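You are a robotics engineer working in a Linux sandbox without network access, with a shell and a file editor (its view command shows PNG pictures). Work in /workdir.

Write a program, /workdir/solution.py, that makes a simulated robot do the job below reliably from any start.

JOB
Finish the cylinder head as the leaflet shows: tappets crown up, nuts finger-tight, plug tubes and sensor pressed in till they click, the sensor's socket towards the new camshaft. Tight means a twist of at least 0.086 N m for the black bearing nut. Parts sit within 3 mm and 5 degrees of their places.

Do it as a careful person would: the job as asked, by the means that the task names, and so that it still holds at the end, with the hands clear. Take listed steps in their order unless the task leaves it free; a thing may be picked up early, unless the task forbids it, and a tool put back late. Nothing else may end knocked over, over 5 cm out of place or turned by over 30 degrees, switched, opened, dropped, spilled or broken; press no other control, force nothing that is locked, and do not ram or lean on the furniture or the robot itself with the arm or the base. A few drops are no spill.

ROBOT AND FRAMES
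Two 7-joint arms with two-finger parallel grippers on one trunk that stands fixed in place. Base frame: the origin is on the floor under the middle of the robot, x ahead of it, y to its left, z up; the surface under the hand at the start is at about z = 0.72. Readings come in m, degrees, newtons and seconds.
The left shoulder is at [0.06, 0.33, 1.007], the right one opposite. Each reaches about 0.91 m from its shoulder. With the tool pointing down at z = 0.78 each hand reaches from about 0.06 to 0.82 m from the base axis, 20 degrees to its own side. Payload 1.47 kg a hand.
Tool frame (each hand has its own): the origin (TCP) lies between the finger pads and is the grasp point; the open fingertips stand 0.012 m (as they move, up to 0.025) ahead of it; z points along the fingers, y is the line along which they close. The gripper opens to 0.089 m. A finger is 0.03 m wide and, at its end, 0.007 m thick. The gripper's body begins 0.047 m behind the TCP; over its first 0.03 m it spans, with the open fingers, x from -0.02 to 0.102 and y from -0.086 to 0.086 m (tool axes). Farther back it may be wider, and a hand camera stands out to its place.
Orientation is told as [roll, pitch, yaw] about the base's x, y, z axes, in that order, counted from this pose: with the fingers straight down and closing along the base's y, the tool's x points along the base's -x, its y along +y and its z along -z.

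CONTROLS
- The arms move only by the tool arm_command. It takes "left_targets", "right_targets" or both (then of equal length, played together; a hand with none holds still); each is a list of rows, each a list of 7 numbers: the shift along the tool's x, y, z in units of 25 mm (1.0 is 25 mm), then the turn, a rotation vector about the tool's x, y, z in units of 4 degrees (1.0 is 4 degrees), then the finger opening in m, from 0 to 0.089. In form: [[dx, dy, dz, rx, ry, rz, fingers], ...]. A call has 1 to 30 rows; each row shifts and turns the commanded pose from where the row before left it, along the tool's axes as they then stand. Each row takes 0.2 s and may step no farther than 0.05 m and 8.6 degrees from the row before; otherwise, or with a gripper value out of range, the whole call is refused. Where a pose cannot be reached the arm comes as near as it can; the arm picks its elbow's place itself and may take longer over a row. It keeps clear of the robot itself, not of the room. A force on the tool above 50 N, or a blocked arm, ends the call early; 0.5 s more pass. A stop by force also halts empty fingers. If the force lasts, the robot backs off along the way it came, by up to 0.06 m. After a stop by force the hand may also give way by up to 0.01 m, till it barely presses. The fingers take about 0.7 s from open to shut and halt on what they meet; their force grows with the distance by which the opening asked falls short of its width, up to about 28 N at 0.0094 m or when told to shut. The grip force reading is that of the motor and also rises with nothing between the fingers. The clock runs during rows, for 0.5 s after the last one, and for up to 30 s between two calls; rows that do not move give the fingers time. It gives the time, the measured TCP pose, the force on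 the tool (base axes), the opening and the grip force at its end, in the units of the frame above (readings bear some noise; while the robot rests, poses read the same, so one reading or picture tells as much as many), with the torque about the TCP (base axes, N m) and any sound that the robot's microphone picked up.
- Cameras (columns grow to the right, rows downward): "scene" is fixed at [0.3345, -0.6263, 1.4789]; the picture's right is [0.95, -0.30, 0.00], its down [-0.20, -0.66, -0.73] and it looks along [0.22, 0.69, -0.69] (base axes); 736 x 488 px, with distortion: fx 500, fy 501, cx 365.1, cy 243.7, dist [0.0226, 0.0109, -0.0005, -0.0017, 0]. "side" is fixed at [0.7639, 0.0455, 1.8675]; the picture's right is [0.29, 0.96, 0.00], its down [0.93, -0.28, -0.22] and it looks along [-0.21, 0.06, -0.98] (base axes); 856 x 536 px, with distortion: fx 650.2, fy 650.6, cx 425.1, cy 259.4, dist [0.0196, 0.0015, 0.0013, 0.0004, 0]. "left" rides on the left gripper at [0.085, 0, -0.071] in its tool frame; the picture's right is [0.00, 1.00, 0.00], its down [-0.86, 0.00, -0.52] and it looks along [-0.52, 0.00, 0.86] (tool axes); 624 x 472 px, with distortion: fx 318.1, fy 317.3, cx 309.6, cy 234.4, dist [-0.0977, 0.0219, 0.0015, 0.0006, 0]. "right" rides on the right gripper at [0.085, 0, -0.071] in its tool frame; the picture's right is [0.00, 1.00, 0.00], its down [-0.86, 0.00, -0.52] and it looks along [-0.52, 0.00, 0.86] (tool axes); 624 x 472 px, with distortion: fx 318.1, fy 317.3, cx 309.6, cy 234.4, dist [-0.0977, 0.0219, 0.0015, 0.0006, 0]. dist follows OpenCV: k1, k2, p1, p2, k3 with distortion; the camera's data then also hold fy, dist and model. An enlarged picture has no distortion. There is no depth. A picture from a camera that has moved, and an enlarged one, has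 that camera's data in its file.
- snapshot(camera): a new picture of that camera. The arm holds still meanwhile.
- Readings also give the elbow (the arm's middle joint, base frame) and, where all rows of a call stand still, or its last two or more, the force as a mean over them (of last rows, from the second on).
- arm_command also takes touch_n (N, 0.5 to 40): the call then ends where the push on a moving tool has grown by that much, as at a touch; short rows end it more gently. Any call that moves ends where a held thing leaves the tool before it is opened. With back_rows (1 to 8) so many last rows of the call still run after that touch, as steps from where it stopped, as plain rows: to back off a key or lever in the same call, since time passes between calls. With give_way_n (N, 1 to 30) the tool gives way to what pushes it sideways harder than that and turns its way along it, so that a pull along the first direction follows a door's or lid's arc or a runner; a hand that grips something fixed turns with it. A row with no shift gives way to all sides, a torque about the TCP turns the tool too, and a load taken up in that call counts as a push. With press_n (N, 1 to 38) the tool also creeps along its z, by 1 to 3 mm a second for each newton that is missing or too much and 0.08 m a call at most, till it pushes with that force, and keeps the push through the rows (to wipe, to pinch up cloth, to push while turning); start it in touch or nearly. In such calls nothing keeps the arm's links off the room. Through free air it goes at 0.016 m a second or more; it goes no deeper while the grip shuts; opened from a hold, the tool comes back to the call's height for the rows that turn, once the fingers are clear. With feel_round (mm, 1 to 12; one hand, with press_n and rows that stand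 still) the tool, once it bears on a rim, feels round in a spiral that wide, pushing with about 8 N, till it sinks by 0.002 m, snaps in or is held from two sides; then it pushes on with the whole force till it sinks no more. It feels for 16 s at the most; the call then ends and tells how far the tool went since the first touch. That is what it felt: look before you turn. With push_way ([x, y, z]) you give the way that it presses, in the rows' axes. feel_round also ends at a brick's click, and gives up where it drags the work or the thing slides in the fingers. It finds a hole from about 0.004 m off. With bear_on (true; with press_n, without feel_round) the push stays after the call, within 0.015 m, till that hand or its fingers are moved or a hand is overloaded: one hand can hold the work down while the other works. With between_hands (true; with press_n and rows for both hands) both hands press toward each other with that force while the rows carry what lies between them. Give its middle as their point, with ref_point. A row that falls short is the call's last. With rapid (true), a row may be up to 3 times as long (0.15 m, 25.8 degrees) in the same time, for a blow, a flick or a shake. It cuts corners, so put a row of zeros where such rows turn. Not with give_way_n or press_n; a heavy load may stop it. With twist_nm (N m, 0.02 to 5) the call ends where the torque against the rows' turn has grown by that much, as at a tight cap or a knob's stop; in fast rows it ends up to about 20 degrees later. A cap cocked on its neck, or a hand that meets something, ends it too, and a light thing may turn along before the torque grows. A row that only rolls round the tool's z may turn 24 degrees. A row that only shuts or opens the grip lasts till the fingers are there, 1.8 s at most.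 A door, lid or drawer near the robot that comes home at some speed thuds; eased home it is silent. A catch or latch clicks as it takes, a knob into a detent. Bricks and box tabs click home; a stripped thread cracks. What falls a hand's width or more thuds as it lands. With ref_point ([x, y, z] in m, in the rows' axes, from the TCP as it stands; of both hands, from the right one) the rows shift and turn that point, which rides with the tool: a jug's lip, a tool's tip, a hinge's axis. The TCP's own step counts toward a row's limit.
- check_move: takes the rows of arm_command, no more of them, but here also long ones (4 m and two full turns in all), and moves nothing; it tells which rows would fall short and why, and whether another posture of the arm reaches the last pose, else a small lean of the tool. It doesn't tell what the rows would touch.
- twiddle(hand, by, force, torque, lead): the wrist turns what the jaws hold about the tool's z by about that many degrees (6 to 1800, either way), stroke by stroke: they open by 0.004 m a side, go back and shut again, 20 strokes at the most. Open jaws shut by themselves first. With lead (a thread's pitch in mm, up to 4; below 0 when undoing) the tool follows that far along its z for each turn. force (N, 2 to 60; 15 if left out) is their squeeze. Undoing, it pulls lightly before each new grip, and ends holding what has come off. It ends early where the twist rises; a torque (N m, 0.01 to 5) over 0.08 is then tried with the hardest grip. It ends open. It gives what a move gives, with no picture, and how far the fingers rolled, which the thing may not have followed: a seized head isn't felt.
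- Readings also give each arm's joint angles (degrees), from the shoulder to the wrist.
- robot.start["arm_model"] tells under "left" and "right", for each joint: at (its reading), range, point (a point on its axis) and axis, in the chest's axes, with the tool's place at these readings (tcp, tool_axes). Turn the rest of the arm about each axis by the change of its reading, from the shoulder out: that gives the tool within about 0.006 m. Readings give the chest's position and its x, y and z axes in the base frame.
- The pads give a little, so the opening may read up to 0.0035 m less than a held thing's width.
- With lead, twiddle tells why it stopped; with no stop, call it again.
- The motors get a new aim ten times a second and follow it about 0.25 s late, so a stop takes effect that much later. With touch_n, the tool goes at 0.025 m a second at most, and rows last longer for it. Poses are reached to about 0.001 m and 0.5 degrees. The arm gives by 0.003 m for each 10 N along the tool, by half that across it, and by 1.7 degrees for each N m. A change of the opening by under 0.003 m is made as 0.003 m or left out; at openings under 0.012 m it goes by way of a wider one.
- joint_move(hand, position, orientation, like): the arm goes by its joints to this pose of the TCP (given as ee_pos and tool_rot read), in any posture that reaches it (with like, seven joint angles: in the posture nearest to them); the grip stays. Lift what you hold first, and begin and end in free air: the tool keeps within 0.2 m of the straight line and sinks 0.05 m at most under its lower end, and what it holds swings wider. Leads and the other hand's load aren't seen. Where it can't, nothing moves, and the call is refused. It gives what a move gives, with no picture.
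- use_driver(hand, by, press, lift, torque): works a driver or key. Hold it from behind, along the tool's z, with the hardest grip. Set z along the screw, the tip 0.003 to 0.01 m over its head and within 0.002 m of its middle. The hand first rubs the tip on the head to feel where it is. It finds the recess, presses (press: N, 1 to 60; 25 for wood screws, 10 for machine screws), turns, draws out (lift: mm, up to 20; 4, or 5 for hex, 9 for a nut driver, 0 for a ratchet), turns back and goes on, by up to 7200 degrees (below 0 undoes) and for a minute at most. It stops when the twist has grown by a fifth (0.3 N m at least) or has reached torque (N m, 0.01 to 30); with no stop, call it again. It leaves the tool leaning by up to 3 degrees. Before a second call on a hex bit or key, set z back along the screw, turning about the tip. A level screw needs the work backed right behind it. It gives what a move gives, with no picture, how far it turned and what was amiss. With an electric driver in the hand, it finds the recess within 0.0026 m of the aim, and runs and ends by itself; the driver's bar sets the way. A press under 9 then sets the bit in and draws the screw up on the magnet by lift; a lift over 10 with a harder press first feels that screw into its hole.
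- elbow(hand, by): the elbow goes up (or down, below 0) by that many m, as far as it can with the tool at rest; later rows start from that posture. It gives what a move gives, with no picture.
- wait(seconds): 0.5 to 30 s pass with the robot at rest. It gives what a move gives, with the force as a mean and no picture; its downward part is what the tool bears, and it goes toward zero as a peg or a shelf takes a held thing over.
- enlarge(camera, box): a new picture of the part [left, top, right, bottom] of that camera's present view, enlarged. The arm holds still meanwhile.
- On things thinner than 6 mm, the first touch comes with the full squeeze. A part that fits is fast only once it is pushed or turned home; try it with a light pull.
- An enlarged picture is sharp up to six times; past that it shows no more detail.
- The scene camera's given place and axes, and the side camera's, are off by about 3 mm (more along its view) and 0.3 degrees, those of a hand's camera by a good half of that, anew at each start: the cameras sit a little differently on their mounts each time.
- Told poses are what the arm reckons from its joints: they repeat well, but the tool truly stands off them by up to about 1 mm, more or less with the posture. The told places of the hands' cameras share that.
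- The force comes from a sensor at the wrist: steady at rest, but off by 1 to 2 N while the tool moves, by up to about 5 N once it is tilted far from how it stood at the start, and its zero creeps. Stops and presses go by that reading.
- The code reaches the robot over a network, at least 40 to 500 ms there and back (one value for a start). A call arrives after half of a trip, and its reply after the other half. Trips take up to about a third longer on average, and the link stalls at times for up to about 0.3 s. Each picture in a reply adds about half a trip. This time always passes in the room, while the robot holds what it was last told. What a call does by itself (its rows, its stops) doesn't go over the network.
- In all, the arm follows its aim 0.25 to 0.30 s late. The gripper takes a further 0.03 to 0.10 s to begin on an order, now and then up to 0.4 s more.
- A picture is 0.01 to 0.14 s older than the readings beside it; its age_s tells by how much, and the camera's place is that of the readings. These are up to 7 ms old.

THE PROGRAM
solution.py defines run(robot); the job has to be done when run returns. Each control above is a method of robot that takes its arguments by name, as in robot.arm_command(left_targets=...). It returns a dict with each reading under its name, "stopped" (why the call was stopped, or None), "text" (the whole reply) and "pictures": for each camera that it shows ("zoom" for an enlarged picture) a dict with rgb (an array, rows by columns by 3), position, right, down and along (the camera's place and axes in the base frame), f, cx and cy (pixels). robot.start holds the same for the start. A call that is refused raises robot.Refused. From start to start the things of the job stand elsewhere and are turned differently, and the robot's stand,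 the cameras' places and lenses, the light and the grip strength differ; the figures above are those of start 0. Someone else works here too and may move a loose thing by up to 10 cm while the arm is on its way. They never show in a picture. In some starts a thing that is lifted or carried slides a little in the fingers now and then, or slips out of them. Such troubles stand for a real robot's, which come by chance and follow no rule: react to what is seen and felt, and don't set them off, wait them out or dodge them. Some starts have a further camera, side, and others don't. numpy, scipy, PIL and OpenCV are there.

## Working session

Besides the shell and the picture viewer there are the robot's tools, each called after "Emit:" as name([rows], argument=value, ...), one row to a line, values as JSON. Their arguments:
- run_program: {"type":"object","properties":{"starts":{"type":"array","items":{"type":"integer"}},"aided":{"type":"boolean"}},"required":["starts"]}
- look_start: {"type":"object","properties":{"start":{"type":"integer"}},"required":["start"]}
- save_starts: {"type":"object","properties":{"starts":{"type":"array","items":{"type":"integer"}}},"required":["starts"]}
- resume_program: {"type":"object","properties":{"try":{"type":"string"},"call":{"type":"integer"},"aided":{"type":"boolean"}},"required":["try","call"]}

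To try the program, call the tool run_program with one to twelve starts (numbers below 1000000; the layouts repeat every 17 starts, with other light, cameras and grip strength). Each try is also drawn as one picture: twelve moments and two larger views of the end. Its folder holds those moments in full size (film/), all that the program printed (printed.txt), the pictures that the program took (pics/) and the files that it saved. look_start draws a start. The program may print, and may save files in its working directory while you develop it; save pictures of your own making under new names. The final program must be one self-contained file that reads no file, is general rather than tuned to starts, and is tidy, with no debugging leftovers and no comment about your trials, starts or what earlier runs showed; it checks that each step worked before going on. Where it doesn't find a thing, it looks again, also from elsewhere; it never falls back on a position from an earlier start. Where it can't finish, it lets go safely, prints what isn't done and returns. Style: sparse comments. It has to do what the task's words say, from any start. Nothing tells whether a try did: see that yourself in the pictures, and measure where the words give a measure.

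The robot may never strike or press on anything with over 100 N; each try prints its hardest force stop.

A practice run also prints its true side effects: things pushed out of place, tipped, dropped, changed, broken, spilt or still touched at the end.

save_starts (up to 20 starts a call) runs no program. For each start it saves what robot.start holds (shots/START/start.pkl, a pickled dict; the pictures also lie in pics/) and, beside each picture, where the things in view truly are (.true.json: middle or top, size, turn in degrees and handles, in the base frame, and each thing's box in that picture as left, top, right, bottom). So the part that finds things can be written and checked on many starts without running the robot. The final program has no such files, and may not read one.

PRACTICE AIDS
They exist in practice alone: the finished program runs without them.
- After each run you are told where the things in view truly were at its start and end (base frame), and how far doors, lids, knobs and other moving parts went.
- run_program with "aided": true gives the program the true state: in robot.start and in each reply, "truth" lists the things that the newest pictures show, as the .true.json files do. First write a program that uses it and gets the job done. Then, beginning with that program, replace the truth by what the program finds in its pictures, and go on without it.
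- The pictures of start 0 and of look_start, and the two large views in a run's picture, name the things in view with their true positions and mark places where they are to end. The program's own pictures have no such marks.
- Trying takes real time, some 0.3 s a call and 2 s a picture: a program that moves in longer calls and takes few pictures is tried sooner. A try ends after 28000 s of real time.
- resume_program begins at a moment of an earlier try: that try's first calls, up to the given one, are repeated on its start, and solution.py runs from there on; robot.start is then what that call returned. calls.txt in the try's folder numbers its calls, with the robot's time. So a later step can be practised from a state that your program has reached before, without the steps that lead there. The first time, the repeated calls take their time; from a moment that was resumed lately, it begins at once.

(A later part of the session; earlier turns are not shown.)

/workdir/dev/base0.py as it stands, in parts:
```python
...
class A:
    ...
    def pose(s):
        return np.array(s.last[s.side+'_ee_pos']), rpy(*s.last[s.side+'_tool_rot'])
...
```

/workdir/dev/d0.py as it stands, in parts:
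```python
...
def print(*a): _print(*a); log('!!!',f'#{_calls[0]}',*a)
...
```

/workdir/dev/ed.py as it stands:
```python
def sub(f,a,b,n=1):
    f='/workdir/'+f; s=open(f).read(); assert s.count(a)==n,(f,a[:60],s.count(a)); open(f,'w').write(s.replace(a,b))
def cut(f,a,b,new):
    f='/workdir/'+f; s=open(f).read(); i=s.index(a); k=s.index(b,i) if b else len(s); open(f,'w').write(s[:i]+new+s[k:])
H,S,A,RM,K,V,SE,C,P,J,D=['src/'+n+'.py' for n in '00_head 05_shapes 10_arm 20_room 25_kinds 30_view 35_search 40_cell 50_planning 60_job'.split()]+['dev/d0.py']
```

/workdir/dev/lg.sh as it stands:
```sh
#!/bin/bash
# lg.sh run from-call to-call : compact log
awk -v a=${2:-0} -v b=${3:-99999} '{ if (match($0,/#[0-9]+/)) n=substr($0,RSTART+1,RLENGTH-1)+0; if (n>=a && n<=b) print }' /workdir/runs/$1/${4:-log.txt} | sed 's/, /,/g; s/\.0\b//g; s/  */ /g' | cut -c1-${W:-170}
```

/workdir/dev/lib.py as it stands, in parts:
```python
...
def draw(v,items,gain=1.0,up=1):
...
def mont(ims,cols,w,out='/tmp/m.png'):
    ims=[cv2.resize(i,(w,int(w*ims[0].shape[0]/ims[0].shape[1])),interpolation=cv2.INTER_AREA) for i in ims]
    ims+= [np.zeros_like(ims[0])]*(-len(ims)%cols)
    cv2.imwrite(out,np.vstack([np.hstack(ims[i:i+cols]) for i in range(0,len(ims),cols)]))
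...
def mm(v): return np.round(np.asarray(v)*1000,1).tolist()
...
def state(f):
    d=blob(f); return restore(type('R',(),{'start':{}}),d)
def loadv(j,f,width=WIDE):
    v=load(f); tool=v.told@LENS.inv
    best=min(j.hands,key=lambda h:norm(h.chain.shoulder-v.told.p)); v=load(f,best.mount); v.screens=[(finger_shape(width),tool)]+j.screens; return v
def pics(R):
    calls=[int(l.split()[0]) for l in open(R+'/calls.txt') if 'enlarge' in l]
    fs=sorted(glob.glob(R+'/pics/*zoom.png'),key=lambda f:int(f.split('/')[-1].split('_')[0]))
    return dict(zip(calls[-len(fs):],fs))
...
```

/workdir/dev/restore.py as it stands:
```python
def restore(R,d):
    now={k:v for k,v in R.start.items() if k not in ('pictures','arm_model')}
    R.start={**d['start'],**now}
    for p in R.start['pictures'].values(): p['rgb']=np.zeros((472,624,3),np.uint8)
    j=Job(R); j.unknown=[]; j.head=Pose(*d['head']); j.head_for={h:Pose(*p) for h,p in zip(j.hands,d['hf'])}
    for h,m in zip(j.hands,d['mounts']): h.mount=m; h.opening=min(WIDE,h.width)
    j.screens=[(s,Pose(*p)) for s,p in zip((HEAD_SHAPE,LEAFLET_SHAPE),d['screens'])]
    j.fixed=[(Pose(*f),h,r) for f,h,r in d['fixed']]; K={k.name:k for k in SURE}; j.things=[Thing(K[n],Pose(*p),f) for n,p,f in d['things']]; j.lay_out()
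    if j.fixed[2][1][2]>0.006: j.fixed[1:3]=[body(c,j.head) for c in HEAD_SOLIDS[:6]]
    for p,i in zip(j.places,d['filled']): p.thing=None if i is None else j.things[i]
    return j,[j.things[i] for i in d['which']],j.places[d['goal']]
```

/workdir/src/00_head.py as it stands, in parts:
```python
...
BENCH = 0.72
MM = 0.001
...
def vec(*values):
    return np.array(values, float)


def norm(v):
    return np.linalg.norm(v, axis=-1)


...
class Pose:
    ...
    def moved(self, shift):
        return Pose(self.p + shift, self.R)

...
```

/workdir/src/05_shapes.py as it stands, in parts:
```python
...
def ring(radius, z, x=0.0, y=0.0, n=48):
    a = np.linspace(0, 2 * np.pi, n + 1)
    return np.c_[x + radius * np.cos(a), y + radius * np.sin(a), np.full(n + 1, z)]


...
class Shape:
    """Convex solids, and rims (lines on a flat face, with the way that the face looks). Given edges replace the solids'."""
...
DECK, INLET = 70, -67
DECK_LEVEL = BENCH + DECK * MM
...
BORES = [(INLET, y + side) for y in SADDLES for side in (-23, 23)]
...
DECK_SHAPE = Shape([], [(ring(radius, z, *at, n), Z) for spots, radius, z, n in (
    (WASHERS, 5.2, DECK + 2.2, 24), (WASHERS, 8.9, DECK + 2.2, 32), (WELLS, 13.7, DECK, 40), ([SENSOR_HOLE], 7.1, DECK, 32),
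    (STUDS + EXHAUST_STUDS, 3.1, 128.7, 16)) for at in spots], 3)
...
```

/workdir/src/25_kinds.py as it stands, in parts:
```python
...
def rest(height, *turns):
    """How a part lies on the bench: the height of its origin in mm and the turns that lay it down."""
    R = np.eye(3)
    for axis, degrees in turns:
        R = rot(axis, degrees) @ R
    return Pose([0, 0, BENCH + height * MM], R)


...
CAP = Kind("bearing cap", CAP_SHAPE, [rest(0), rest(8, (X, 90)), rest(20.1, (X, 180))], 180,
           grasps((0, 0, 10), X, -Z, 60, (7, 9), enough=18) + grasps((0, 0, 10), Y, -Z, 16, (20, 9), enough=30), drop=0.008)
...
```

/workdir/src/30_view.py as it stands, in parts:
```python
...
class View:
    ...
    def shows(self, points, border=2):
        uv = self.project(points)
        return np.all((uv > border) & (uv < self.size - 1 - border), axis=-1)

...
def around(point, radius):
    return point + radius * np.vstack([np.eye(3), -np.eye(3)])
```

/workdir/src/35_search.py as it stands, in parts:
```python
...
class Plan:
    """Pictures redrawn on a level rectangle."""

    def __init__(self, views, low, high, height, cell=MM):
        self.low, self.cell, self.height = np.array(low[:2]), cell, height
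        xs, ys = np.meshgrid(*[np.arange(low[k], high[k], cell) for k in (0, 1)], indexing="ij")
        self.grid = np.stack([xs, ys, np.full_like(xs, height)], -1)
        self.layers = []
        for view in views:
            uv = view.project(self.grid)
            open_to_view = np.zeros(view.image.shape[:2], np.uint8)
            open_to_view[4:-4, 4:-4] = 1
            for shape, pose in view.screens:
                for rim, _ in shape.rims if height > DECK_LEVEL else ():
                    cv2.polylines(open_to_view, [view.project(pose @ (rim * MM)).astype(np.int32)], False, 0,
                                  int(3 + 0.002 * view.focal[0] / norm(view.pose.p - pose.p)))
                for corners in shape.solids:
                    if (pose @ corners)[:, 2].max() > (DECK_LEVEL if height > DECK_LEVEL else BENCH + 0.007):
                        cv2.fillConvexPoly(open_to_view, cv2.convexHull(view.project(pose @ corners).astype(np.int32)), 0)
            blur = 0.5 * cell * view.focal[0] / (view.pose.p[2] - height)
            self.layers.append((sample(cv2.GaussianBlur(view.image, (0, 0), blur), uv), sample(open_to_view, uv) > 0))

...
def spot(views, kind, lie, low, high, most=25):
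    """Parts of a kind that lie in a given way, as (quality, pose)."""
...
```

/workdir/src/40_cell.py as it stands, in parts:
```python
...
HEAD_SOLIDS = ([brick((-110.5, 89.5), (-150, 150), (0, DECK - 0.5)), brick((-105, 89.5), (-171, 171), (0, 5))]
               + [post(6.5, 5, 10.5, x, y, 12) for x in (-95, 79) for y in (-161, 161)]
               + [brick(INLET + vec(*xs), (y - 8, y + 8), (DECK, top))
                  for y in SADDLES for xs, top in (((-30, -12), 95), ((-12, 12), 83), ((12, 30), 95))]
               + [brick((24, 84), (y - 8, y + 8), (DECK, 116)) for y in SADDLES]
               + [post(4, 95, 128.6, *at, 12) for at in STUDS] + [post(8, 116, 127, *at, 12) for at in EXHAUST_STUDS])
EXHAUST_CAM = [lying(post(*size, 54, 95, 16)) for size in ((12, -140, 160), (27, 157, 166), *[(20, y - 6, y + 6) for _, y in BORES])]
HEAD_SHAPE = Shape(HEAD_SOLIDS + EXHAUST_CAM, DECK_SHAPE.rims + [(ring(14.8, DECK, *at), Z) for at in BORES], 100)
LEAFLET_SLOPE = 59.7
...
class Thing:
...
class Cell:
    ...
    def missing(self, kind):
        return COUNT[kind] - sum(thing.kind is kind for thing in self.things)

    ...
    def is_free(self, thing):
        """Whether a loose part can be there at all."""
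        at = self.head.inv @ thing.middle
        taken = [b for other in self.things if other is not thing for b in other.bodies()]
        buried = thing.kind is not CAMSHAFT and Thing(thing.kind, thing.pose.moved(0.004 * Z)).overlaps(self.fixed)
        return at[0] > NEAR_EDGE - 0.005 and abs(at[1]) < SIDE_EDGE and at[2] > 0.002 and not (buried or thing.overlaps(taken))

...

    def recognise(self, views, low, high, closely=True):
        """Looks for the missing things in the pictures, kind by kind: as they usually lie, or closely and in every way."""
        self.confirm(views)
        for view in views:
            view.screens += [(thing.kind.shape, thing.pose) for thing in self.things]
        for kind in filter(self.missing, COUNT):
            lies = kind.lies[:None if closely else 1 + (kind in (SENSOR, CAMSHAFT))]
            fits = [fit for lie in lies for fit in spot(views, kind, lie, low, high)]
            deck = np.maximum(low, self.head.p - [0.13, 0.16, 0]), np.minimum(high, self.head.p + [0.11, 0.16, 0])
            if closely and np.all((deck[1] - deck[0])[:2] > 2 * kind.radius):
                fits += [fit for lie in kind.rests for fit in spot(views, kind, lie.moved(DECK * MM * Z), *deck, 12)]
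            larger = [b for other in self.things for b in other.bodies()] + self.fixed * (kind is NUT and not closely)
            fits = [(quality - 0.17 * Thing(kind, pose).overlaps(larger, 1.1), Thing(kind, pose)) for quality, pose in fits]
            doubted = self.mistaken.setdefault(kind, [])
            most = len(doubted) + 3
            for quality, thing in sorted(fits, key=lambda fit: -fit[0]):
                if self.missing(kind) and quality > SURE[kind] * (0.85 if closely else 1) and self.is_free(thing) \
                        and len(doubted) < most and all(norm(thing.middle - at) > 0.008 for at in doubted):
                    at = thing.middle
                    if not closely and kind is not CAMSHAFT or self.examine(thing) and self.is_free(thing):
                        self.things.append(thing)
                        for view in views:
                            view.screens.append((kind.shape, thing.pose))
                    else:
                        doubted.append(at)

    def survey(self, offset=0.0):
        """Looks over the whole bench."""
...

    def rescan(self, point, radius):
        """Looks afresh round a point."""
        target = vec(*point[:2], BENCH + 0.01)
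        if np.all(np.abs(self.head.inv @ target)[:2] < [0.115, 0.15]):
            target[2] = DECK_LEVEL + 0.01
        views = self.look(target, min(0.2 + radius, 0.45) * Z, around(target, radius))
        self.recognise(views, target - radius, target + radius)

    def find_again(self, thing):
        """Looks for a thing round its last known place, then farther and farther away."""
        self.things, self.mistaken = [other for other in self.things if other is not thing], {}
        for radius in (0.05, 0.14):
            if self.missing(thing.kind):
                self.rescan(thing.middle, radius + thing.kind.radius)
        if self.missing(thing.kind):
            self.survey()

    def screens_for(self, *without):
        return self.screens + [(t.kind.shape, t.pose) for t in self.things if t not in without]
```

```bash
cd /workdir && wc -l runs/036_start54/log.txt && cut -c1-170 runs/036_start54/log.txt | head -90
```

```text
116 runs/036_start54/log.txt
left [0.9, -0.6, -5.3] [0.05 0.06 0.  ] [515.1, 97.2, 719.8]
right [-0.4, -1.9, 1.5] [ 0.04 -0.19 -0.01] [514.9, 98.5, 720.0]
#1145 NUT 16 right cost 19.9 from [506.0, -281.2, 728.7] grasp [-5.5, 20.5, 0.7] [58.1, 75.7, -58.1] via nut [509.5, -282.2, 720.0] z1.0 drop0.02 drag0 plan 17s T1073
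  #1150 pick q=0.62 [0.1, 0.1, 0.0] [0.0, -0.0, -0.4]
  #1150 pick q=0.46 [0.2, 0.1, 0.0] [-0.0, -0.0, -4.8]
  #1150 pick q=0.53 [-0.0, 0.2, 0.0] [0.0, -0.0, -0.4]
  #1154 carry (19, 789.6, 789.8, 775.8)
  #1159 grip q=0.55 q0=0.55 max=0.57 tool: [0.1, -0.1, 0.1] [0.0, -2.6, -0.0] w16.0
  #1171 examine nut True [517.3, -280.4, 726.7] moved [-0.1, 0.0, 1.2] z [-0.01, 0.01, 1.0] {-1.0: 0.35, 1.0: 0.82, 0.0: 0.28, 0.5: 0.26} 3
  #1171 seen [('nut', [517.3, -280.4, 726.7], 1.0)]
#1171 NUT 16 right cost 4.9 from [517.3, -280.4, 726.7] grasp [0.0, 0.0, 28.6] [0.0, 180.0, 0.0]  plan 1s T1110
  #1174 pick q=0.81 [0.4, -0.1, 0.0] [0.0, 0.0, -0.1]
  #1174 pick q=0.81 [0.4, -0.1, 0.0] [-0.0, 0.0, 19.8]
  #1174 pick q=0.80 [0.4, -0.1, 0.0] [0.0, -0.0, -19.9]
  #1178 carry (40, 910.2, 790.2, 897.6)
  #1189 grip q=0.67 q0=0.67 max=0.67 tool: [-0.2, -0.0, -0.2] [0.0, -0.8, -0.0] w12.7
  #1190 see_deck q=0.72 [-0.4, 0.1, 0.1] [0.0, 0.0, -0.0]
  #1197 lower [-0.6, 0.6, 9.6] [-1.3, -0.1, 0.6] True
     #1198 arm_c r 2 {'press_n': 10, 'feel_round': 1.5} p[469.0, 181.2, 872.3] r[-0.2, 0.7, -60.3] F[-4.4, -5.2, 9.5] M[-0.11, -0.01, -0.01] w12.7 e7   
  #1200 thread True -0.5 [-1.0, -2.7, -3.8]
  #1211 screwed True 7.1 tips 3.3
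  #1215 sits q=0.78 [-0.2, 0.1, 0.4] [0.2, -0.1, -16.3]
#1215 PLUG TUBE 17 left cost 6.0 from [633.1, 414.3, 733.2] grasp [19.1, 0.0, 45.0] [-0.0, -120.0, -0.0] via plug tube [510.4, 377.8, 720.0] z1.0 drop0 drag0 plan 49s T12
  #1221 pick q=0.56 [-2.1, -2.0, 0.0] [-0.0, -0.0, -0.5]
  #1225 carry (27, 807.9, 792.9, 804.9)
  #1233 grip q=0.82 q0=0.82 max=0.82 tool: [0.1, -0.4, -0.7] [0.0, 0.1, 0.0] w24.8
  #1240 lower [0.2, -0.2, 0.2] [-1.4, -1.3, 2.1] True
#1243 PLUG TUBE 17 left cost 3.2 from [510.6, 377.5, 752.3] grasp [0.0, 0.0, 53.1] [0.0, 180.0, 0.0]  plan 10s T1315
  #1248 pick q=0.66 [0.2, -1.8, 0.0] [-0.0, -0.0, 2.1]
  #1252 carry (32, 933.8, 813.8, 918.0)
  #1260 grip q=0.48 q0=0.48 max=0.48 tool: [-1.0, -0.3, 0.6] [0.0, 0.4, -0.0] w26.7
  #1261 see_deck q=0.58 [0.4, 0.4, 0.1] [0.0, 0.0, 0.0]
  #1268 lower [0.8, -0.8, 1.2] [-1.1, -1.0, 3.7] True
     #1269 arm_c l 12 {'touch_n': 15} p[517.0, 16.1, 822.2] r[0.4, 0.4, -179.9] F[-3.7, 1.0, 12.6] M[0.21, -0.29, 0.0] w27.2 e2 snap  
  #1277 pressed 865.2 [-1.6, -0.8, 2.9]
  #1281 sits q=0.73 [0.3, 0.2, 0.5] [-0.1, 0.0, -0.1]
#1281 PLUG TUBE 18 left cost 2.0 from [774.9, 388.4, 733.2] grasp [16.1, 0.0, 30.0] [-0.0, -90.0, -0.0] via plug tube [510.4, 365.9, 732.4] z0.0 drop0 drag0 plan 49s T138
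  #1285 pick q=0.64 [0.2, 0.8, 0.0] [0.0, -0.0, 0.3]
  #1295 carry (29, 788.8, 788.6, 788.8)
  #1303 grip q=0.63 q0=0.63 max=0.63 tool: [-0.1, -0.4, -0.4] [-0.0, -0.4, -0.0] w24.5
  #1310 lower [0.1, -0.3, 0.7] [-1.4, -1.6, 1.3] True
#1313 PLUG TUBE 18 left cost 5.4 from [510.5, 397.6, 733.9] grasp [18.5, 0.0, 40.1] [-0.0, -120.0, -0.0] via plug tube [510.4, 397.8, 720.0] z1.0 drop0 drag0 plan 49s T14
  #1316 pick q=0.58 [-3.2, -0.6, 0.0] [-0.0, -0.0, 0.3]
  #1320 carry (49, 801.5, 792.4, 800.3)
  #1333 grip q=0.73 q0=0.73 max=0.73 tool: [0.6, -0.3, 0.1] [0.0, 0.1, 0.0] w24.0
  #1340 lower [0.1, -0.2, 0.2] [-1.8, -1.5, 2.3] True
#1343 PLUG TUBE 18 left cost 2.5 from [510.5, 397.6, 752.2] grasp [0.0, 0.0, 53.1] [0.0, 180.0, 0.0]  plan 15s T1507
  #1349 pick q=0.61 [-0.7, -1.6, 0.0] [0.0, -0.0, -1.7]
  #1353 carry (27, 933.3, 813.3, 917.8)
  #1360 grip q=0.62 q0=0.62 max=0.62 tool: [-0.1, -0.6, 0.0] [0.0, 0.8, 0.0] w26.0
  #1361 see_deck q=0.67 [0.5, 0.4, 0.0] [0.0, 0.0, 0.0]
  #1363 lower [1.2, -0.7, 0.9] [-0.6, -1.2, 3.3] True
     #1364 arm_c l 12 {'touch_n': 15} p[516.1, 98.4, 823.6] r[0.1, -0.8, 179.9] F[0.0, -1.4, -5.1] M[0.18, -0.28, 0.03] w26.0 e7 snap  the force on the tool changed by as
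  #1372 pressed 865.3 [-1.6, -1.5, 4.1]
  #1376 sits q=0.70 [0.1, 0.4, 0.3] [-0.1, -0.2, -0.1]
#1376 PLUG TUBE 19 left cost 6.0 from [397.4, 266.2, 732.7] grasp [-22.4, 0.0, 19.7] [0.0, 75.0, 0.0] via plug tube [510.4, 365.9, 732.4] z0.0 drop0 drag0 plan 71s T1608
  #1380 pick q=0.65 [-1.8, -0.4, 0.0] [0.0, 0.0, -0.5]
  #1389 carry (35, 886.7, 794.8, 795.4)
  #1396 grip q=0.81 q0=0.81 max=0.82 tool: [0.3, -0.5, -1.4] [-0.0, 0.1, -0.0] w24.5
  #1403 lower [-0.0, 0.1, 0.3] [-1.3, -1.9, 1.8] True
#1406 PLUG TUBE 19 left cost 5.5 from [510.4, 397.8, 733.5] grasp [19.1, 0.0, 45.0] [-0.0, -120.0, -0.0] via plug tube [510.4, 397.8, 720.0] z1.0 drop0 drag0 plan 81s T17
  #1409 pick q=0.59 [-2.3, -0.6, 0.0] [-0.0, 0.0, 0.6]
  #1414 carry (49, 804.9, 792.2, 804.7)
     #1421 arm_c l 6  p[508.5, 411.9, 802.5] r[43.9, 30.0, 151.1] F[-1.4, -2.1, 1.6] M[0.37, -0.18, 0.22] w0.0 e10   the held thing left the tool
!!! #1421 Trying again: a plug tube slipped out of the fingers.
  #1423 seen []
  #1433 examine plug tube True [445.8, 302.7, 733.5] moved [-1.4, -1.0, 0.4] z [0.55, -0.83, 0.02] {0.0: 0.68} 3
  #1433 seen [('g tube', [445.8, 302.7, 733.5], 0.0)]
#1433 PLUG TUBE 19 left cost 3.5 from [445.8, 302.7, 733.5] grasp [19.6, 0.0, 31.6] [0.0, -83.0, 0.0] via plug tube [510.4, 365.9, 732.4] z0.0 drop0 drag0 plan 64s T1817
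  #1437 pick q=0.61 [0.3, -0.0, 0.0] [-0.0, -0.0, -0.0]
  #1443 carry (43, 837.1, 792.2, 792.2)
  #1455 grip q=0.66 q0=0.66 max=0.66 tool: [-0.1, -0.5, -0.2] [0.0, -0.2, -0.0] w24.5
  #1462 lower [0.3, -0.4, 0.4] [-1.3, -1.9, 2.0] True
#1465 PLUG TUBE 19 left cost 6.7 from [510.7, 397.3, 733.6] grasp [19.1, 0.0, 45.0] [-0.0, -120.0, -0.0] via plug tube [510.4, 397.8, 720.0] z1.0 drop0 drag0 plan 48s T18
  #1468 pick q=0.56 [2.0, -0.8, 0.0] [0.0, -0.0, -0.3]
  #1472 carry (49, 805.0, 792.6, 804.8)
     #1482 arm_c l 6  p[504.6, 414.9, 798.3] r[8.9, 58.4, 114.8] F[-1.3, -2.0, 1.5] M[0.31, -0.08, 0.28] w0.0 e6   the held thing left the tool
!!! #1482 Trying again: a plug tube slipped out of the fingers.
  #1491 examine plug tube True [509.2, 361.5, 733.2] moved [-0.4, -0.3, 0.0] z [0.31, -0.95, 0.02] {0.0: 0.58, 1.0: 0.08} 3
  #1491 seen [('g tube', [509.2, 361.5, 733.2], 0.0)]
  #1493 seen []
#1493 PLUG TUBE 19 left cost 1.6 from [509.2, 361.5, 733.2] grasp [-17.6, 0.0, 38.0] [0.0, 90.0, 0.0] via plug tube [510.4, 365.9, 732.4] z0.0 drop0 drag0 plan 70s T1995
  #1497 pick q=0.70 [-0.7, -0.2, 0.0] [-0.0, -0.0, -0.2]
  #1501 carry (50, 791.1, 790.8, 791.1)
  #1513 grip q=0.76 q0=0.76 max=0.76 tool: [0.4, -0.5, -0.7] [-0.0, 0.3, -0.0] w24.5
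!!! #1520 Trying again: a plug tube slipped out of the fingers.
     #1521 arm_c l 1  p[509.6, 404.1, 777.5] r[-0.3, -1.2, 89.7] F[-1.3, -2.1, 2.2] M[0.28, -0.24, 0.01] w0.0 e4   the held thing left the tool
!!! #1521 Looking from elsewhere: the left arm was stopped on its way.
  #1531 examine plug tube True [508.1, 391.5, 733.2] moved [0.2, -0.0, 0.0] z [0.03, 1.0, 0.02] {0.0: 0.59} 3
  #1531 seen [('g tube', [508.1, 391.5, 733.2], 0.0)]
```

```bash
cd /workdir && W=140 dev/lg.sh 036_start54 1413 1421 trace.txt; echo; W=140 dev/lg.sh 036_start54 1514 1521 trace.txt; tail -n 26 runs/036_start54/log.txt | grep -v "pick q\|see_deck" | cut -c1-150; sed -n 60,232p src/10_arm.py | grep -n "def glide" -A 22
```

```text
#1413 arm_c l 1 p[508.4,410.6,752.1] r[0.2,-28.9,-89.2] F[-1.1,-1.8,1.9] M[0.36,-0.21,0.15] w24 e0 
#1414 arm_c l 4 p[507.6,410.7,791.3] r[0.2,-28.9,-89.2] F[-1.2,-1.7,1.3] M[0.32,-0.2,0.13] w24 e-0 
#1415 arm_c l 6 p[507.1,410.9,791.4] r[12.5,-30.2,-114.4] F[-1.2,-2,1.6] M[0.4,-0.21,0.15] w24 e2 
#1416 arm_c l 6 p[506.1,410.7,790.7] r[26,-26.3,-139] F[-1.3,-1.9,1.7] M[0.38,-0.21,0.17] w24 e5 
#1417 arm_c l 6 p[506.1,410.9,789.8] r[36.6,-17.1,-160.4] F[-0.6,-1.8,1.4] M[0.36,-0.13,0.11] w24 e8 
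#1418 joint l p[506.1,410.5,790.3] r[36.5,-17.1,-160.3] F[-1.4,-1.9,1.3] M[0.36,-0.21,0.19] w24 e0 
#1419 arm_c l 6 p[506.8,410.7,789.1] r[43.8,-3.7,-178.4] F[-1.3,-1.7,1.5] M[0.38,-0.2,0.19] w24 e4 
#1420 arm_c l 6 p[507.4,411.3,789.5] r[46.3,12.6,166.4] F[-1.6,-1.6,1.5] M[0.37,-0.23,0.24] w24 e7 
#1421 arm_c l 6 p[508.5,411.9,802.5] r[43.9,30,151.1] F[-1.4,-2.1,1.6] M[0.37,-0.18,0.22] w0 e10 the held thing left the tool

#1514 arm_c l 5 {'touch_n': 5} p[510.2,403.6,767.7] r[-0.3,-1.7,90.2] F[-1.6,-1.7,1.5] M[0.22,-0.29,0.01] w24.5 e4 
#1515 arm_c l 1 p[510,403.6,767.2] r[0.2,-1.7,89.7] F[-1,-2.1,1.4] M[0.29,-0.2,0.02] w24.5 e4 
#1516 arm_c l 1 p[509.7,403.5,768.2] r[-0.3,-1.7,90.2] F[-1.2,-2.1,1.5] M[0.29,-0.21,0.02] w24.5 e4 
#1517 arm_c l 1 p[509.5,403.2,766.8] r[-0.2,-1.7,90.2] F[-1.5,-2.1,1.7] M[0.29,-0.27,0.02] w24.5 e4 
#1518 arm_c l 1 p[510.5,403.5,767.9] r[0.2,-1.7,89.7] F[-1.7,-2.4,1.4] M[0.33,-0.31,0.02] w24.5 e4 
#1519 arm_c l 1 p[510.1,403.7,766.8] r[-0.3,-1.2,89.7] F[-1.4,-2.3,2.1] M[0.31,-0.25,0.02] w24.8 e4 
#1520 arm_c l 12 {'touch_n': 5} p[511.4,404.2,770.5] r[-0.5,-1.3,89.7] F[-1.2,-2.4,5.6] M[0.35,-0.23,0.01] w0 e4 the force on the tool chang
#1521 arm_c l 1 p[509.6,404.1,777.5] r[-0.3,-1.2,89.7] F[-1.3,-2.1,2.2] M[0.28,-0.24,0.01] w0 e4 the held thing left the tool
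  #1533 seen []
#1533 PLUG TUBE 19 left cost 9.3 from [508.1, 391.5, 733.2] grasp [-17.2, 0.0, 39.9] [0.0, 135.0, 0.0] via plug tube [470.6, 497.9, 720.0] z1.0 drop0 
  #1545 carry (37, 804.4, 789.7, 799.5)
     #1546 arm_c l 6  p[447.9, 434.9, 790.7] r[16.0, 25.8, 92.6] F[-1.0, -2.0, 2.0] M[0.38, -0.26, 0.05] w0.0 e-5   the held thing left the tool
!!! #1546 Trying again: a plug tube slipped out of the fingers.
  #1548 seen []
  #1557 examine plug tube True [453.6, 370.4, 733.2] moved [0.4, 0.3, 0.0] z [-0.08, 1.0, 0.02] {0.0: 0.57} 3
  #1557 seen [('g tube', [453.6, 370.4, 733.2], 0.0)]
  #1559 seen []
#1559 PLUG TUBE 19 left cost 12.0 from [453.6, 370.4, 733.2] grasp [17.2, 0.0, 56.8] [-0.0, -135.0, -0.0] via plug tube [329.7, -101.9, 720.0] z1.0 dr
  #1566 carry (48, 945.6, 790.4, 816.5)
  #1581 grip q=0.93 q0=0.93 max=0.94 tool: [0.5, -0.4, -0.9] [0.0, 0.2, 0.0] w26.5
  #1588 lower [-0.3, 0.2, 0.6] [-0.8, -1.8, 2.8] True
#1591 PLUG TUBE 19 left cost 4.1 from [329.4, -101.7, 752.6] grasp [0.0, 0.0, 53.1] [0.0, 180.0, 0.0]  plan 10s T2195
  #1601 carry (30, 934.6, 814.6, 917.8)
  #1608 grip q=0.58 q0=0.40 max=0.58 tool: [-0.9, -0.4, 4.1] [-0.0, 1.0, -0.0] w26.0
  #1608 carry (1, 921.9, 917.8, 921.9)
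  #1617 lower [1.0, -0.4, 1.2] [0.0, -1.7, 3.4] True
     #1625 arm_c l 30 {'touch_n': 27} p[516.5, 180.5, 865.4] r[0.1, 0.5, 179.9] F[-1.3, -1.6, 3.8] M[0.31, -0.22, 0.01] w12.5 e-6 snap  the force on t
  #1625 pressed 865.4 [-1.3, -1.6, 3.8]
  #1629 sits q=0.71 [0.1, 0.3, 0.4] [-0.1, -0.2, -0.1]
END 1631 T2223
136:    def glide(self, poses):
137-        """Follows the poses, and brings the elbow back wherever it has wandered off."""
138-        for first in range(0, len(poses), 6):
139-            if not self.follow(poses[first:first + 6]):
140-                return False
141-            (q,), (slack,) = self.chain.solve(self.aim[None])
142-            with contextlib.suppress(self.robot.Refused):
143-                if abs(self.q[2]) > 0.14 and np.abs(q - self.q).max() < 0.8 and slack > -4 and not self.swing(self.aim, q):
144-                    return False
145-        return True
146-
147-    def cross(self, postures):
148-        """Goes through the postures by a joint move, or by rows where that is refused."""
149-        path = Pose(*self.chain.forward(postures)[:2])
150-        try:
151-            return self.swing(path[-1], postures[-1])
152-        except self.robot.Refused:
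153-            return self.glide(through([self.aim, *path], 0.04))
154-
155-    def stands_upright(self, point):
156-        """Whether the hand can work straight down on a part at this point."""
157-        return self.chain.solve(Pose(point + 0.085 * Z, tool_axes(180))[None])[1][0] > 1
158-
```

```bash
cd /workdir
grep -n "not found\|GO_ON\|skip" runs/035_start*/log.txt | cut -c1-160; grep -n "CHAOS" runs/035_start54/log.txt | cut -c1-70 | head -20; grep -n "Plan(" src/*.py
```

```text
runs/035_start54/log.txt:523:!!! SKIP a plug tube was not found
runs/035_start65/log.txt:139:!!! SKIP a bearing cap was not found
28:  CHAOS at [521.1, 301.1, 863.1]
55:  CHAOS at [517.2, 380.0, 772.0]
90:  CHAOS at [548.9, -270.5, 785.4]
112:  CHAOS at [429.5, 114.9, 896.0]
130:  CHAOS at [517.1, -168.2, 785.6]
144:  CHAOS at [533.6, -33.0, 861.5]
161:  CHAOS at [350.1, -249.3, 768.1]
205:  CHAOS at [473.6, -66.6, 856.0]
226:  CHAOS at [423.7, -58.6, 857.1]
248:  CHAOS at [592.4, -191.0, 779.6]
452:  CHAOS at [552.3, 156.7, 911.9]
480:  CHAOS at [746.8, 397.5, 772.1]
515:  CHAOS at [399.7, 272.5, 834.4]
src/35_search.py:66:    plan = Plan(views, low, high, level, cell)
src/40_cell.py:161:        plan = Plan(views, low, high, BENCH, 2 * MM)
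src/40_cell.py:180:        plan = Plan(views, low, high, BENCH + 0.012, 2 * MM)
```

```bash
cd /workdir/dev && sed -n 118,139p ../runs/035_start65/log.txt | cut -c1-150; cat > e_.py <<'EOF'
from ed import *
sub(SE,'''    """Pictures redrawn on a level rectangle."""

    def __init__(self, views, low, high, height, cell=MM):''','''    """Pictures redrawn on a level rectangle, without the known things that stand above the floor."""

    def __init__(self, views, low, high, height, cell=MM, floor=BENCH):''')
sub(SE,'''if height > DECK_LEVEL else ():''','''if floor > DECK_LEVEL - 0.002 else ():''')
sub(SE,'''> (DECK_LEVEL if height > DECK_LEVEL else BENCH + 0.007):''','''> floor + 0.007:''')
sub(SE,'''    plan = Plan(views, low, high, level, cell)''','''    plan = Plan(views, low, high, level, cell, max(BENCH, (lie @ np.vstack(shape.solids or [Z]))[:, 2].min()))''')
sub(C,'''closely=True):
        """Looks''','''closely=True, floors=(0, DECK)):
        """Looks''')
cut(C,'''            fits = [fit for lie in lies for fit in spot(views, kind, lie, low, high)]''','''            larger =''',
'''            fits = [fit for lie in lies if 0 in floors for fit in spot(views, kind, lie, low, high)]
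            deck = np.maximum(low, self.head.p - [0.13, 0.18, 0]), np.minimum(high, self.head.p + [0.11, 0.18, 0])
            if closely and np.all((deck[1] - deck[0])[:2] > 2 * kind.radius):
                fits += [fit for lie, floor in itertools.product(kind.rests, filter(None, floors))
                         for fit in spot(views, kind, lie.moved(floor * MM * Z), *deck, 12)]
''')
sub(C,'''    def rescan(self, point, radius):''','''    def rescan(self, point, radius, floors=(0, DECK)):''')
sub(C,'''target - radius, target + radius)''','''target - radius, target + radius, floors=floors)''')
sub(C,'''        if self.missing(thing.kind):
            self.survey()
''','''        if self.missing(thing.kind):
            self.survey()
        for y in sorted((-0.1, 0, 0.1), key=lambda y: norm(self.head @ (y * Y) - thing.middle)):
            if self.missing(thing.kind):
                self.rescan(self.head @ vec(-0.01, y, 0), 0.11, (DECK, 93, 116))
''')
EOF
python3 e_.py; python3 - <<'EOF'
from lib import *
R='../runs/035_start65'; ps=pics(R); print([k for k in ps if 400<k<640])
EOF
ls ../runs/035_start65/state0[89]* ../runs/035_start65/state10*
```

```text
  #590 examine bearing cap False [591.5, 152.0, 804.6] moved [-19.0, -8.2, 4.5] z [0.04, 0.02, 1.0] {-1.0: 0.31, 1.0: 0.35, 0.0: 0.15} 3
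  #590 seen []
#590 BEARING CAP 9 right cost 6.0 from [661.7, -232.8, 730.0] grasp [0.0, -4.0, 25.0] [127.3, 127.3, 0.0]  plan 1s T1029
  #595 pick q=0.77 [0.0, 0.1, 0.0] [0.0, 0.0, -0.1]
  #599 carry (31, 904.7, 784.7, 893.8)
  #606 grip q=0.71 q0=0.71 max=0.71 tool: [-0.6, -0.1, 0.3] [0.0, 0.5, -0.0] w59.9
  #607 see_deck q=0.77 [0.2, -0.2, 0.0] [0.0, 0.0, 0.0]
  #615 lower [0.3, -0.2, -0.2] [-0.1, -0.7, 0.2] True
  #620 sits q=0.79 [0.4, -0.2, -0.1] [0.3, 0.1, 0.2]
  #653 examine bearing cap True [524.6, 209.9, 726.8] moved [-16.9, -7.8, -3.2] z [-0.0, -1.0, -0.01] {1.0: 0.34, 0.0: 0.6, -1.0: 0.29} 3
  #659 examine bearing cap False [591.7, 168.4, 783.9] moved [-18.6, -9.1, -16.2] z [-0.04, -0.03, 1.0] {-1.0: 0.29, 1.0: 0.43, 0.0: 0.16, 0.5: 0.2} 3
  #670 examine bearing cap False [575.9, 211.4, 764.8] moved [2.0, -6.6, 34.8] z [0.68, -0.01, 0.73] {1.0: 0.34, 0.0: 0.37, -1.0: 0.33, 0.5: 0.37} 3
  #670 seen []
  #703 examine bearing cap False [589.3, -72.4, 783.5] moved [-19.7, 5.7, -16.5] z [-1.0, 0.01, -0.03] {1.0: 0.37, 0.0: 0.38, -1.0: 0.26, 0.5: 0.31, -
  #709 examine bearing cap False [552.9, -109.1, 800.0] moved [-20.7, -11.1, 2.0] z [0.0, 0.0, 1.0] {0.0: 0.2, 1.0: 0.28, -1.0: 0.23, 0.5: 0.11} 3
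  #715 examine bearing cap False [416.4, -58.2, 777.4] moved [2.4, 2.9, -20.6] z [-0.84, -0.03, 0.53] {0.0: 0.27, 1.0: 0.26, -1.0: 0.21, 0.5: 0.37, -0
  #715 seen []
  #745 examine bearing cap True [444.8, 210.0, 732.5] moved [6.2, -7.0, 2.5] z [-0.0, -1.0, -0.01] {1.0: 0.19, 0.0: 0.51, -1.0: 0.36, -0.5: 0.35} 3
  #751 examine bearing cap False [586.6, 9.4, 792.8] moved [-5.1, -0.8, -5.2] z [0.86, 0.0, -0.51] {0.0: 0.21, 1.0: 0.34, -1.0: 0.32, -0.5: 0.43, 0.5:
  #760 examine bearing cap True [589.9, -72.1, 781.4] moved [-5.4, -2.2, -18.6] z [-1.0, 0.0, -0.03] {1.0: 0.31, 0.0: 0.58, -1.0: 0.18, 0.5: 0.27, -0.
  #760 seen []
!!! SKIP a bearing cap was not found
[409, 411, 413, 415, 417, 419, 421, 423, 428, 431, 434, 439, 441, 446, 452, 454, 456, 458, 460, 462, 467, 469, 471, 476, 488, 490, 503, 508, 523, 525, 528, 533, 535, 537, 539, 542, 547, 550, 553, 558, 560, 565, 571, 573, 575, 577, 579, 581, 586, 588, 590, 595, 606, 607, 620, 626, 629, 632, 637, 639]
../runs/035_start65/state08_0392.pkl
../runs/035_start65/state08_0471.pkl
../runs/035_start65/state09_0503.pkl
../runs/035_start65/state09_0590.pklls: cannot access '../runs/035_start65/state10*': No such file or directory
```

```bash
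cd /workdir/dev && rm -f /tmp/m.png && cat > a.py <<'EOF'
from lib import *
R='../runs/035_start65'; ps=pics(R)
j,th,goal=state(R+'/state09_0590.pkl')
print(mm(j.head.p),j.missing(CAP))
ims=[]
for k in (523,525,528,537,539,542,547,558):
    v=loadv(j,ps[k]); ims.append(draw(v,[],1.5))
mont(ims,4,400)
EOF
python3 a.py
```

```text
[514.9, 48.3, 720.0] 1
```

View /tmp/m.png

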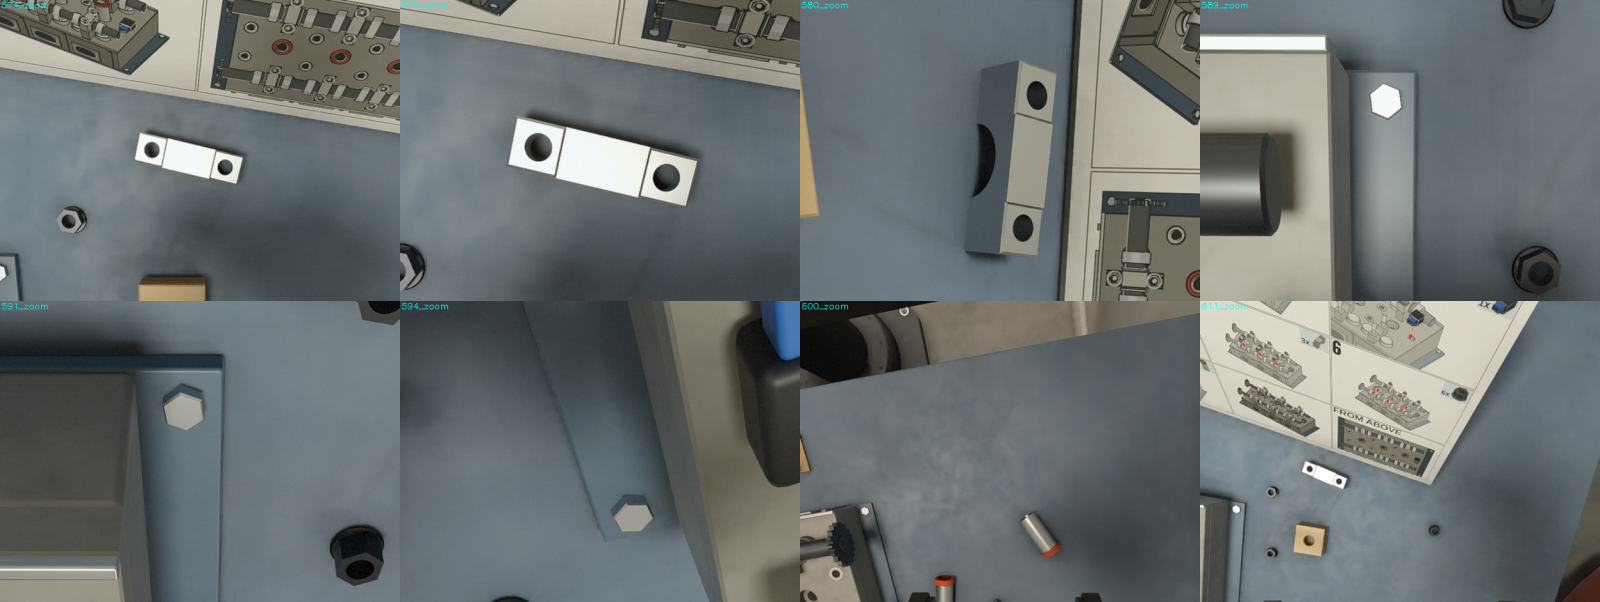

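```bash
cd /workdir/dev && rm -f /tmp/m.png && cat > a.py <<'EOF'
from lib import *
R='../runs/035_start65'; ps=pics(R)
j,th,goal=state(R+'/state09_0590.pkl')
end=j.head@vec(-0.067,-0.12,0.1)
ims=[]
def ex(t):
    print('   cand',mm(t.middle),t.pose.R[2,2].round(1)); return False
j.examine=ex; j.confirm=lambda v:None
for k in [k for k in ps if 503<k<590]:
    v=loadv(j,ps[k])
    if v.shows(around(end,0.035)).all():
        t=time.time(); j.mistaken={}; print(k,mm(end))
        j.recognise([v],end-0.11,end+0.11,floors=(DECK,93,116)); print(f'{time.time()-t:.0f}s')
        ims.append(draw(v,[],1.3))
mont(ims[:3],3,520)
EOF
python3 a.py
```

```text
565 [447.6, -71.5, 820.0]
   cand [416.4, 15.6, 844.0] 0.0
   cand [415.8, -59.8, 800.0] 1.0
   cand [415.3, 14.9, 821.0] 0.0
7s
```

View /tmp/m.png

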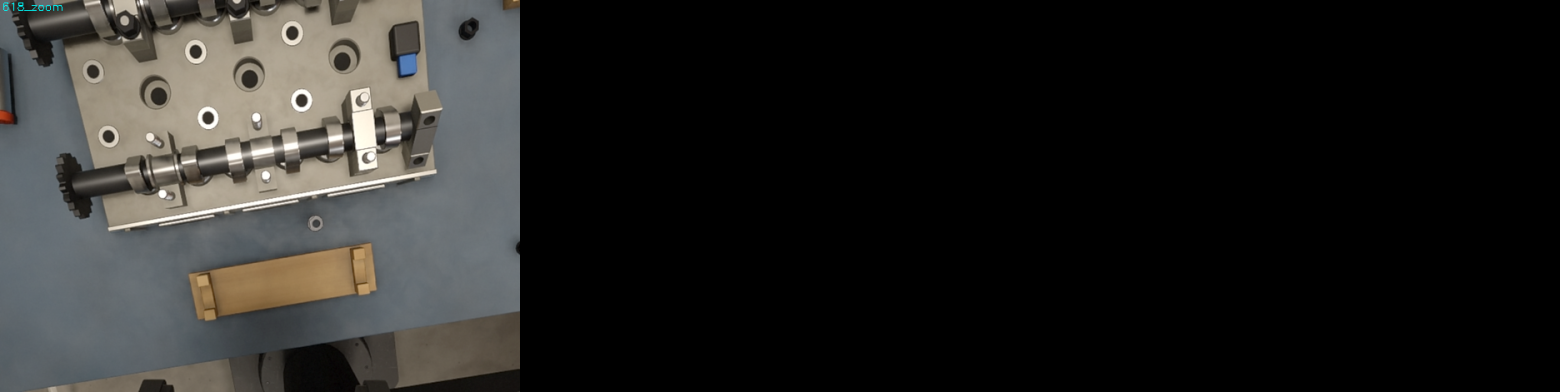

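```bash
cd /workdir/dev && cat > e_.py <<'EOF'
from ed import *
sub(C,'''                fits += [fit for lie, floor in itertools.product(kind.rests, filter(None, floors))
''','''                lies = kind.rests + [rest(0, (Y, 40))] * (0 not in floors)
                fits += [fit for lie, floor in itertools.product(lies, filter(None, floors))
''')
EOF
python3 e_.py; cat >> a.py <<'EOF'
v=loadv(j,ps[565]); v.screens+=[(t.kind.shape,t.pose) for t in j.things]
for fl in (70,93,116):
  for lie in CAP.rests+[rest(0,(Y,40))]:
    fs=sorted(spot([v],CAP,lie.moved(fl*MM*Z),end-0.11,end+0.11,12),key=lambda f:-f[0])[:3]
    print(fl,lie.R[2,2].round(1),[(round(q,2),(p@CAP.middle*1000).round().astype(int).tolist(),j.is_free(Thing(CAP,p))) for q,p in fs])
EOF
python3 a.py | sed 's/np.float64//g;s/np.True_/T/g;s/np.False_/F/g'
```

```text
565 [447.6, -71.5, 820.0]
   cand [416.4, 15.6, 844.0] 0.0
   cand [413.8, -57.5, 843.7] 0.8
   cand [415.8, -59.8, 800.0] 1.0
10s
70 1.0 [(0.49, [415, -56, 800], False), (0.45, [416, -60, 800], True), (0.42, [415, -32, 800], False)]
70 0.0 [(0.62, [417, -65, 798], False), (0.62, [417, -65, 798], False), (0.58, [416, -59, 798], False)]
70 -1.0 [(0.41, [416, -61, 800], True), (0.4, [414, -39, 800], True), (0.38, [415, -9, 800], True)]
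70 0.8 [(0.21, [366, 17, 798], True), (0.2, [366, -2, 798], True)]
93 1.0 [(0.5, [414, -56, 823], True), (0.47, [414, -48, 823], True), (0.43, [415, -32, 823], False)]
93 0.0 [(0.59, [417, -33, 821], False), (0.59, [417, -25, 821], False), (0.58, [416, -57, 821], False)]
93 -1.0 [(0.49, [415, -49, 823], False), (0.42, [415, -8, 823], False), (0.38, [414, -31, 823], True)]
93 0.8 [(0.5, [414, -65, 821], True), (0.45, [415, -64, 821], True), (0.43, [414, -41, 821], True)]
116 1.0 [(0.5, [414, -48, 846], True), (0.47, [413, -44, 846], True), (0.4, [414, -7, 846], True)]
116 0.0 [(0.59, [416, -26, 844], True), (0.57, [416, -26, 844], True), (0.54, [415, -48, 844], True)]
116 -1.0 [(0.42, [414, -27, 846], True), (0.4, [414, -5, 846], True), (0.39, [415, -47, 846], True)]
116 0.8 [(0.48, [414, -57, 844], True), (0.45, [414, -56, 844], True), (0.4, [414, -36, 844], True)]
```

```bash
cd /workdir/dev && sed -n 1,58p ../src/05_shapes.py | cut -c1-150 | grep -v '^$' | head -52
```

```text
# ---------------------------------------------------------------- outlines of the parts (sizes in mm)
def ring(radius, z, x=0.0, y=0.0, n=48):
    a = np.linspace(0, 2 * np.pi, n + 1)
    return np.c_[x + radius * np.cos(a), y + radius * np.sin(a), np.full(n + 1, z)]
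def post(radius, low, high, x=0.0, y=0.0, n=48):
    return np.vstack([ring(radius, low, x, y, n), ring(radius, high, x, y, n)])
def turned(*profile):
    return np.vstack([ring(radius, z) for radius, z in profile])
def brick(xs, ys, zs, edge=0.0, steps=1):
    """A box whose edges are chamfered, or rounded in more steps."""
    ball = unit(np.array([w for w in itertools.product(range(steps + 1), repeat=3) if sum(w) == steps], float))
    return np.vstack([[xs[i], ys[j], zs[k]] + edge * (ball - 1) * (2 * vec(i, j, k) - 1)
                      for i, j, k in itertools.product((0, 1), repeat=3)])
def lying(points):
    return points[:, [0, 2, 1]]
def extruded(profile, half):
    """The edges of an (x, z) profile, taken anticlockwise, that is drawn out along y."""
    points = np.insert(np.array(profile, float), 1, 0, axis=1) * MM
    following, side = np.roll(points, -1, 0), half * MM * Y
    normals = unit(np.cross(Y, following - points))
    edges = [(a + s * side, b + s * side, n, s * Y) for a, b, n in zip(points, following, normals) for s in (-1, 1)]
    return edges + [(a - side, a + side, n, m) for a, n, m in zip(points, normals, np.roll(normals, 1, 0)) if n @ m < 0.7]
class Shape:
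    """Convex solids, and rims (lines on a flat face, with the way that the face looks). Given edges replace the solids'."""
    def __init__(self, solids, rims=(), spacing=1.2, edges=()):
        self.solids, self.rims, self.hulls, lines = [corners * MM for corners in solids], rims, [], list(edges)
        for corners in solids:
            hull = ConvexHull(corners * MM)
            self.hulls.append(np.unique(hull.equations.round(7), axis=0))
            for face, (simplex, others) in enumerate(zip(hull.simplices, hull.neighbors)):
                for k, other in enumerate(others):
                    normals = hull.equations[[face, other], :3]
                    if other > face and normals[0] @ normals[1] < 0.9999 and not edges:
                        lines.append((*hull.points[np.delete(simplex, k)], *normals))
        for rim, way in rims:
            lines += [(a, b, way, way) for a, b in zip(rim[1:] * MM, rim * MM)]
        marks = []
        for a, b, one, other in lines:
            n = int(np.ceil(norm(b - a) / (spacing * MM)))
            marks += [(a + (b - a) * (i + 0.5) / n, unit(b - a), one, other) for i in range(n)]
        self.points, self.tangents, self.one, self.other = np.array(marks).transpose(1, 0, 2)
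        bend = (self.one * self.other).sum(1)
```

```bash
cd /workdir/dev && cat > e_.py <<'EOF'
from ed import *
sub(C,'''HEAD_SHAPE = Shape(HEAD_SOLIDS + EXHAUST_CAM, DECK_SHAPE.rims + [(ring(14.8, DECK, *at), Z) for at in BORES], 100)''',
'''HEAD_EDGES = [np.array([(a, -y, z), (b, -y, z), (b, y, z), (a, y, z), (a, -y, z)])
              for a, b, y, z in ((-110.5, 89.5, 150, DECK - 2), (-108, 87, 147.5, DECK), (-105, 89.5, 171, 5))]
HEAD_SHAPE = Shape(HEAD_SOLIDS + EXHAUST_CAM,
                   DECK_SHAPE.rims + [(rim, Z) for rim in HEAD_EDGES + [ring(14.8, DECK, *at) for at in BORES]], 100)''')
sub(SE,'''                for rim, _ in shape.rims if floor > DECK_LEVEL - 0.002 else ():''','''                for rim, _ in shape.rims:''')
EOF
python3 e_.py; python3 a.py | sed 's/np.float64//g;s/np.True_/T/g;s/np.False_/F/g'
```

```text
565 [447.6, -71.5, 820.0]
   cand [415.7, -73.7, 820.7] 0.8
   cand [446.1, 9.4, 846.1] -1.0
   cand [415.8, 8.0, 800.1] -1.0
7s
70 1.0 [(0.45, [416, -8, 800], False), (0.44, [415, -18, 800], False), (0.44, [416, -56, 800], False)]
70 0.0 [(0.54, [419, -39, 798], False), (0.53, [419, -39, 798], False), (0.52, [419, -56, 798], False)]
70 -1.0 [(0.51, [418, -58, 800], False), (0.46, [416, -38, 800], False), (0.46, [416, -38, 800], False)]
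70 0.8 [(0.21, [366, 17, 798], True), (0.2, [366, -2, 798], True)]
93 1.0 [(0.5, [415, -48, 823], False), (0.44, [415, -7, 823], False), (0.43, [418, -32, 823], False)]
93 0.0 [(0.59, [417, -32, 821], False), (0.57, [417, -9, 821], False), (0.57, [417, -9, 821], False)]
93 -1.0 [(0.5, [418, -51, 823], False), (0.44, [415, -31, 823], False), (0.43, [415, -5, 823], False)]
93 0.8 [(0.54, [415, -57, 821], False), (0.43, [416, -65, 821], True), (0.42, [415, -7, 821], True)]
116 1.0 [(0.49, [414, -44, 846], True), (0.41, [439, -29, 846], False), (0.38, [450, 2, 846], True)]
116 0.0 [(0.59, [416, -26, 844], True), (0.57, [419, -48, 844], True), (0.5, [416, 3, 844], True)]
116 -1.0 [(0.37, [446, 9, 846], True), (0.37, [415, -44, 846], True), (0.29, [441, -33, 846], True)]
116 0.8 [(0.47, [414, -50, 844], True), (0.39, [415, -34, 844], True), (0.39, [414, 3, 844], True)]
```

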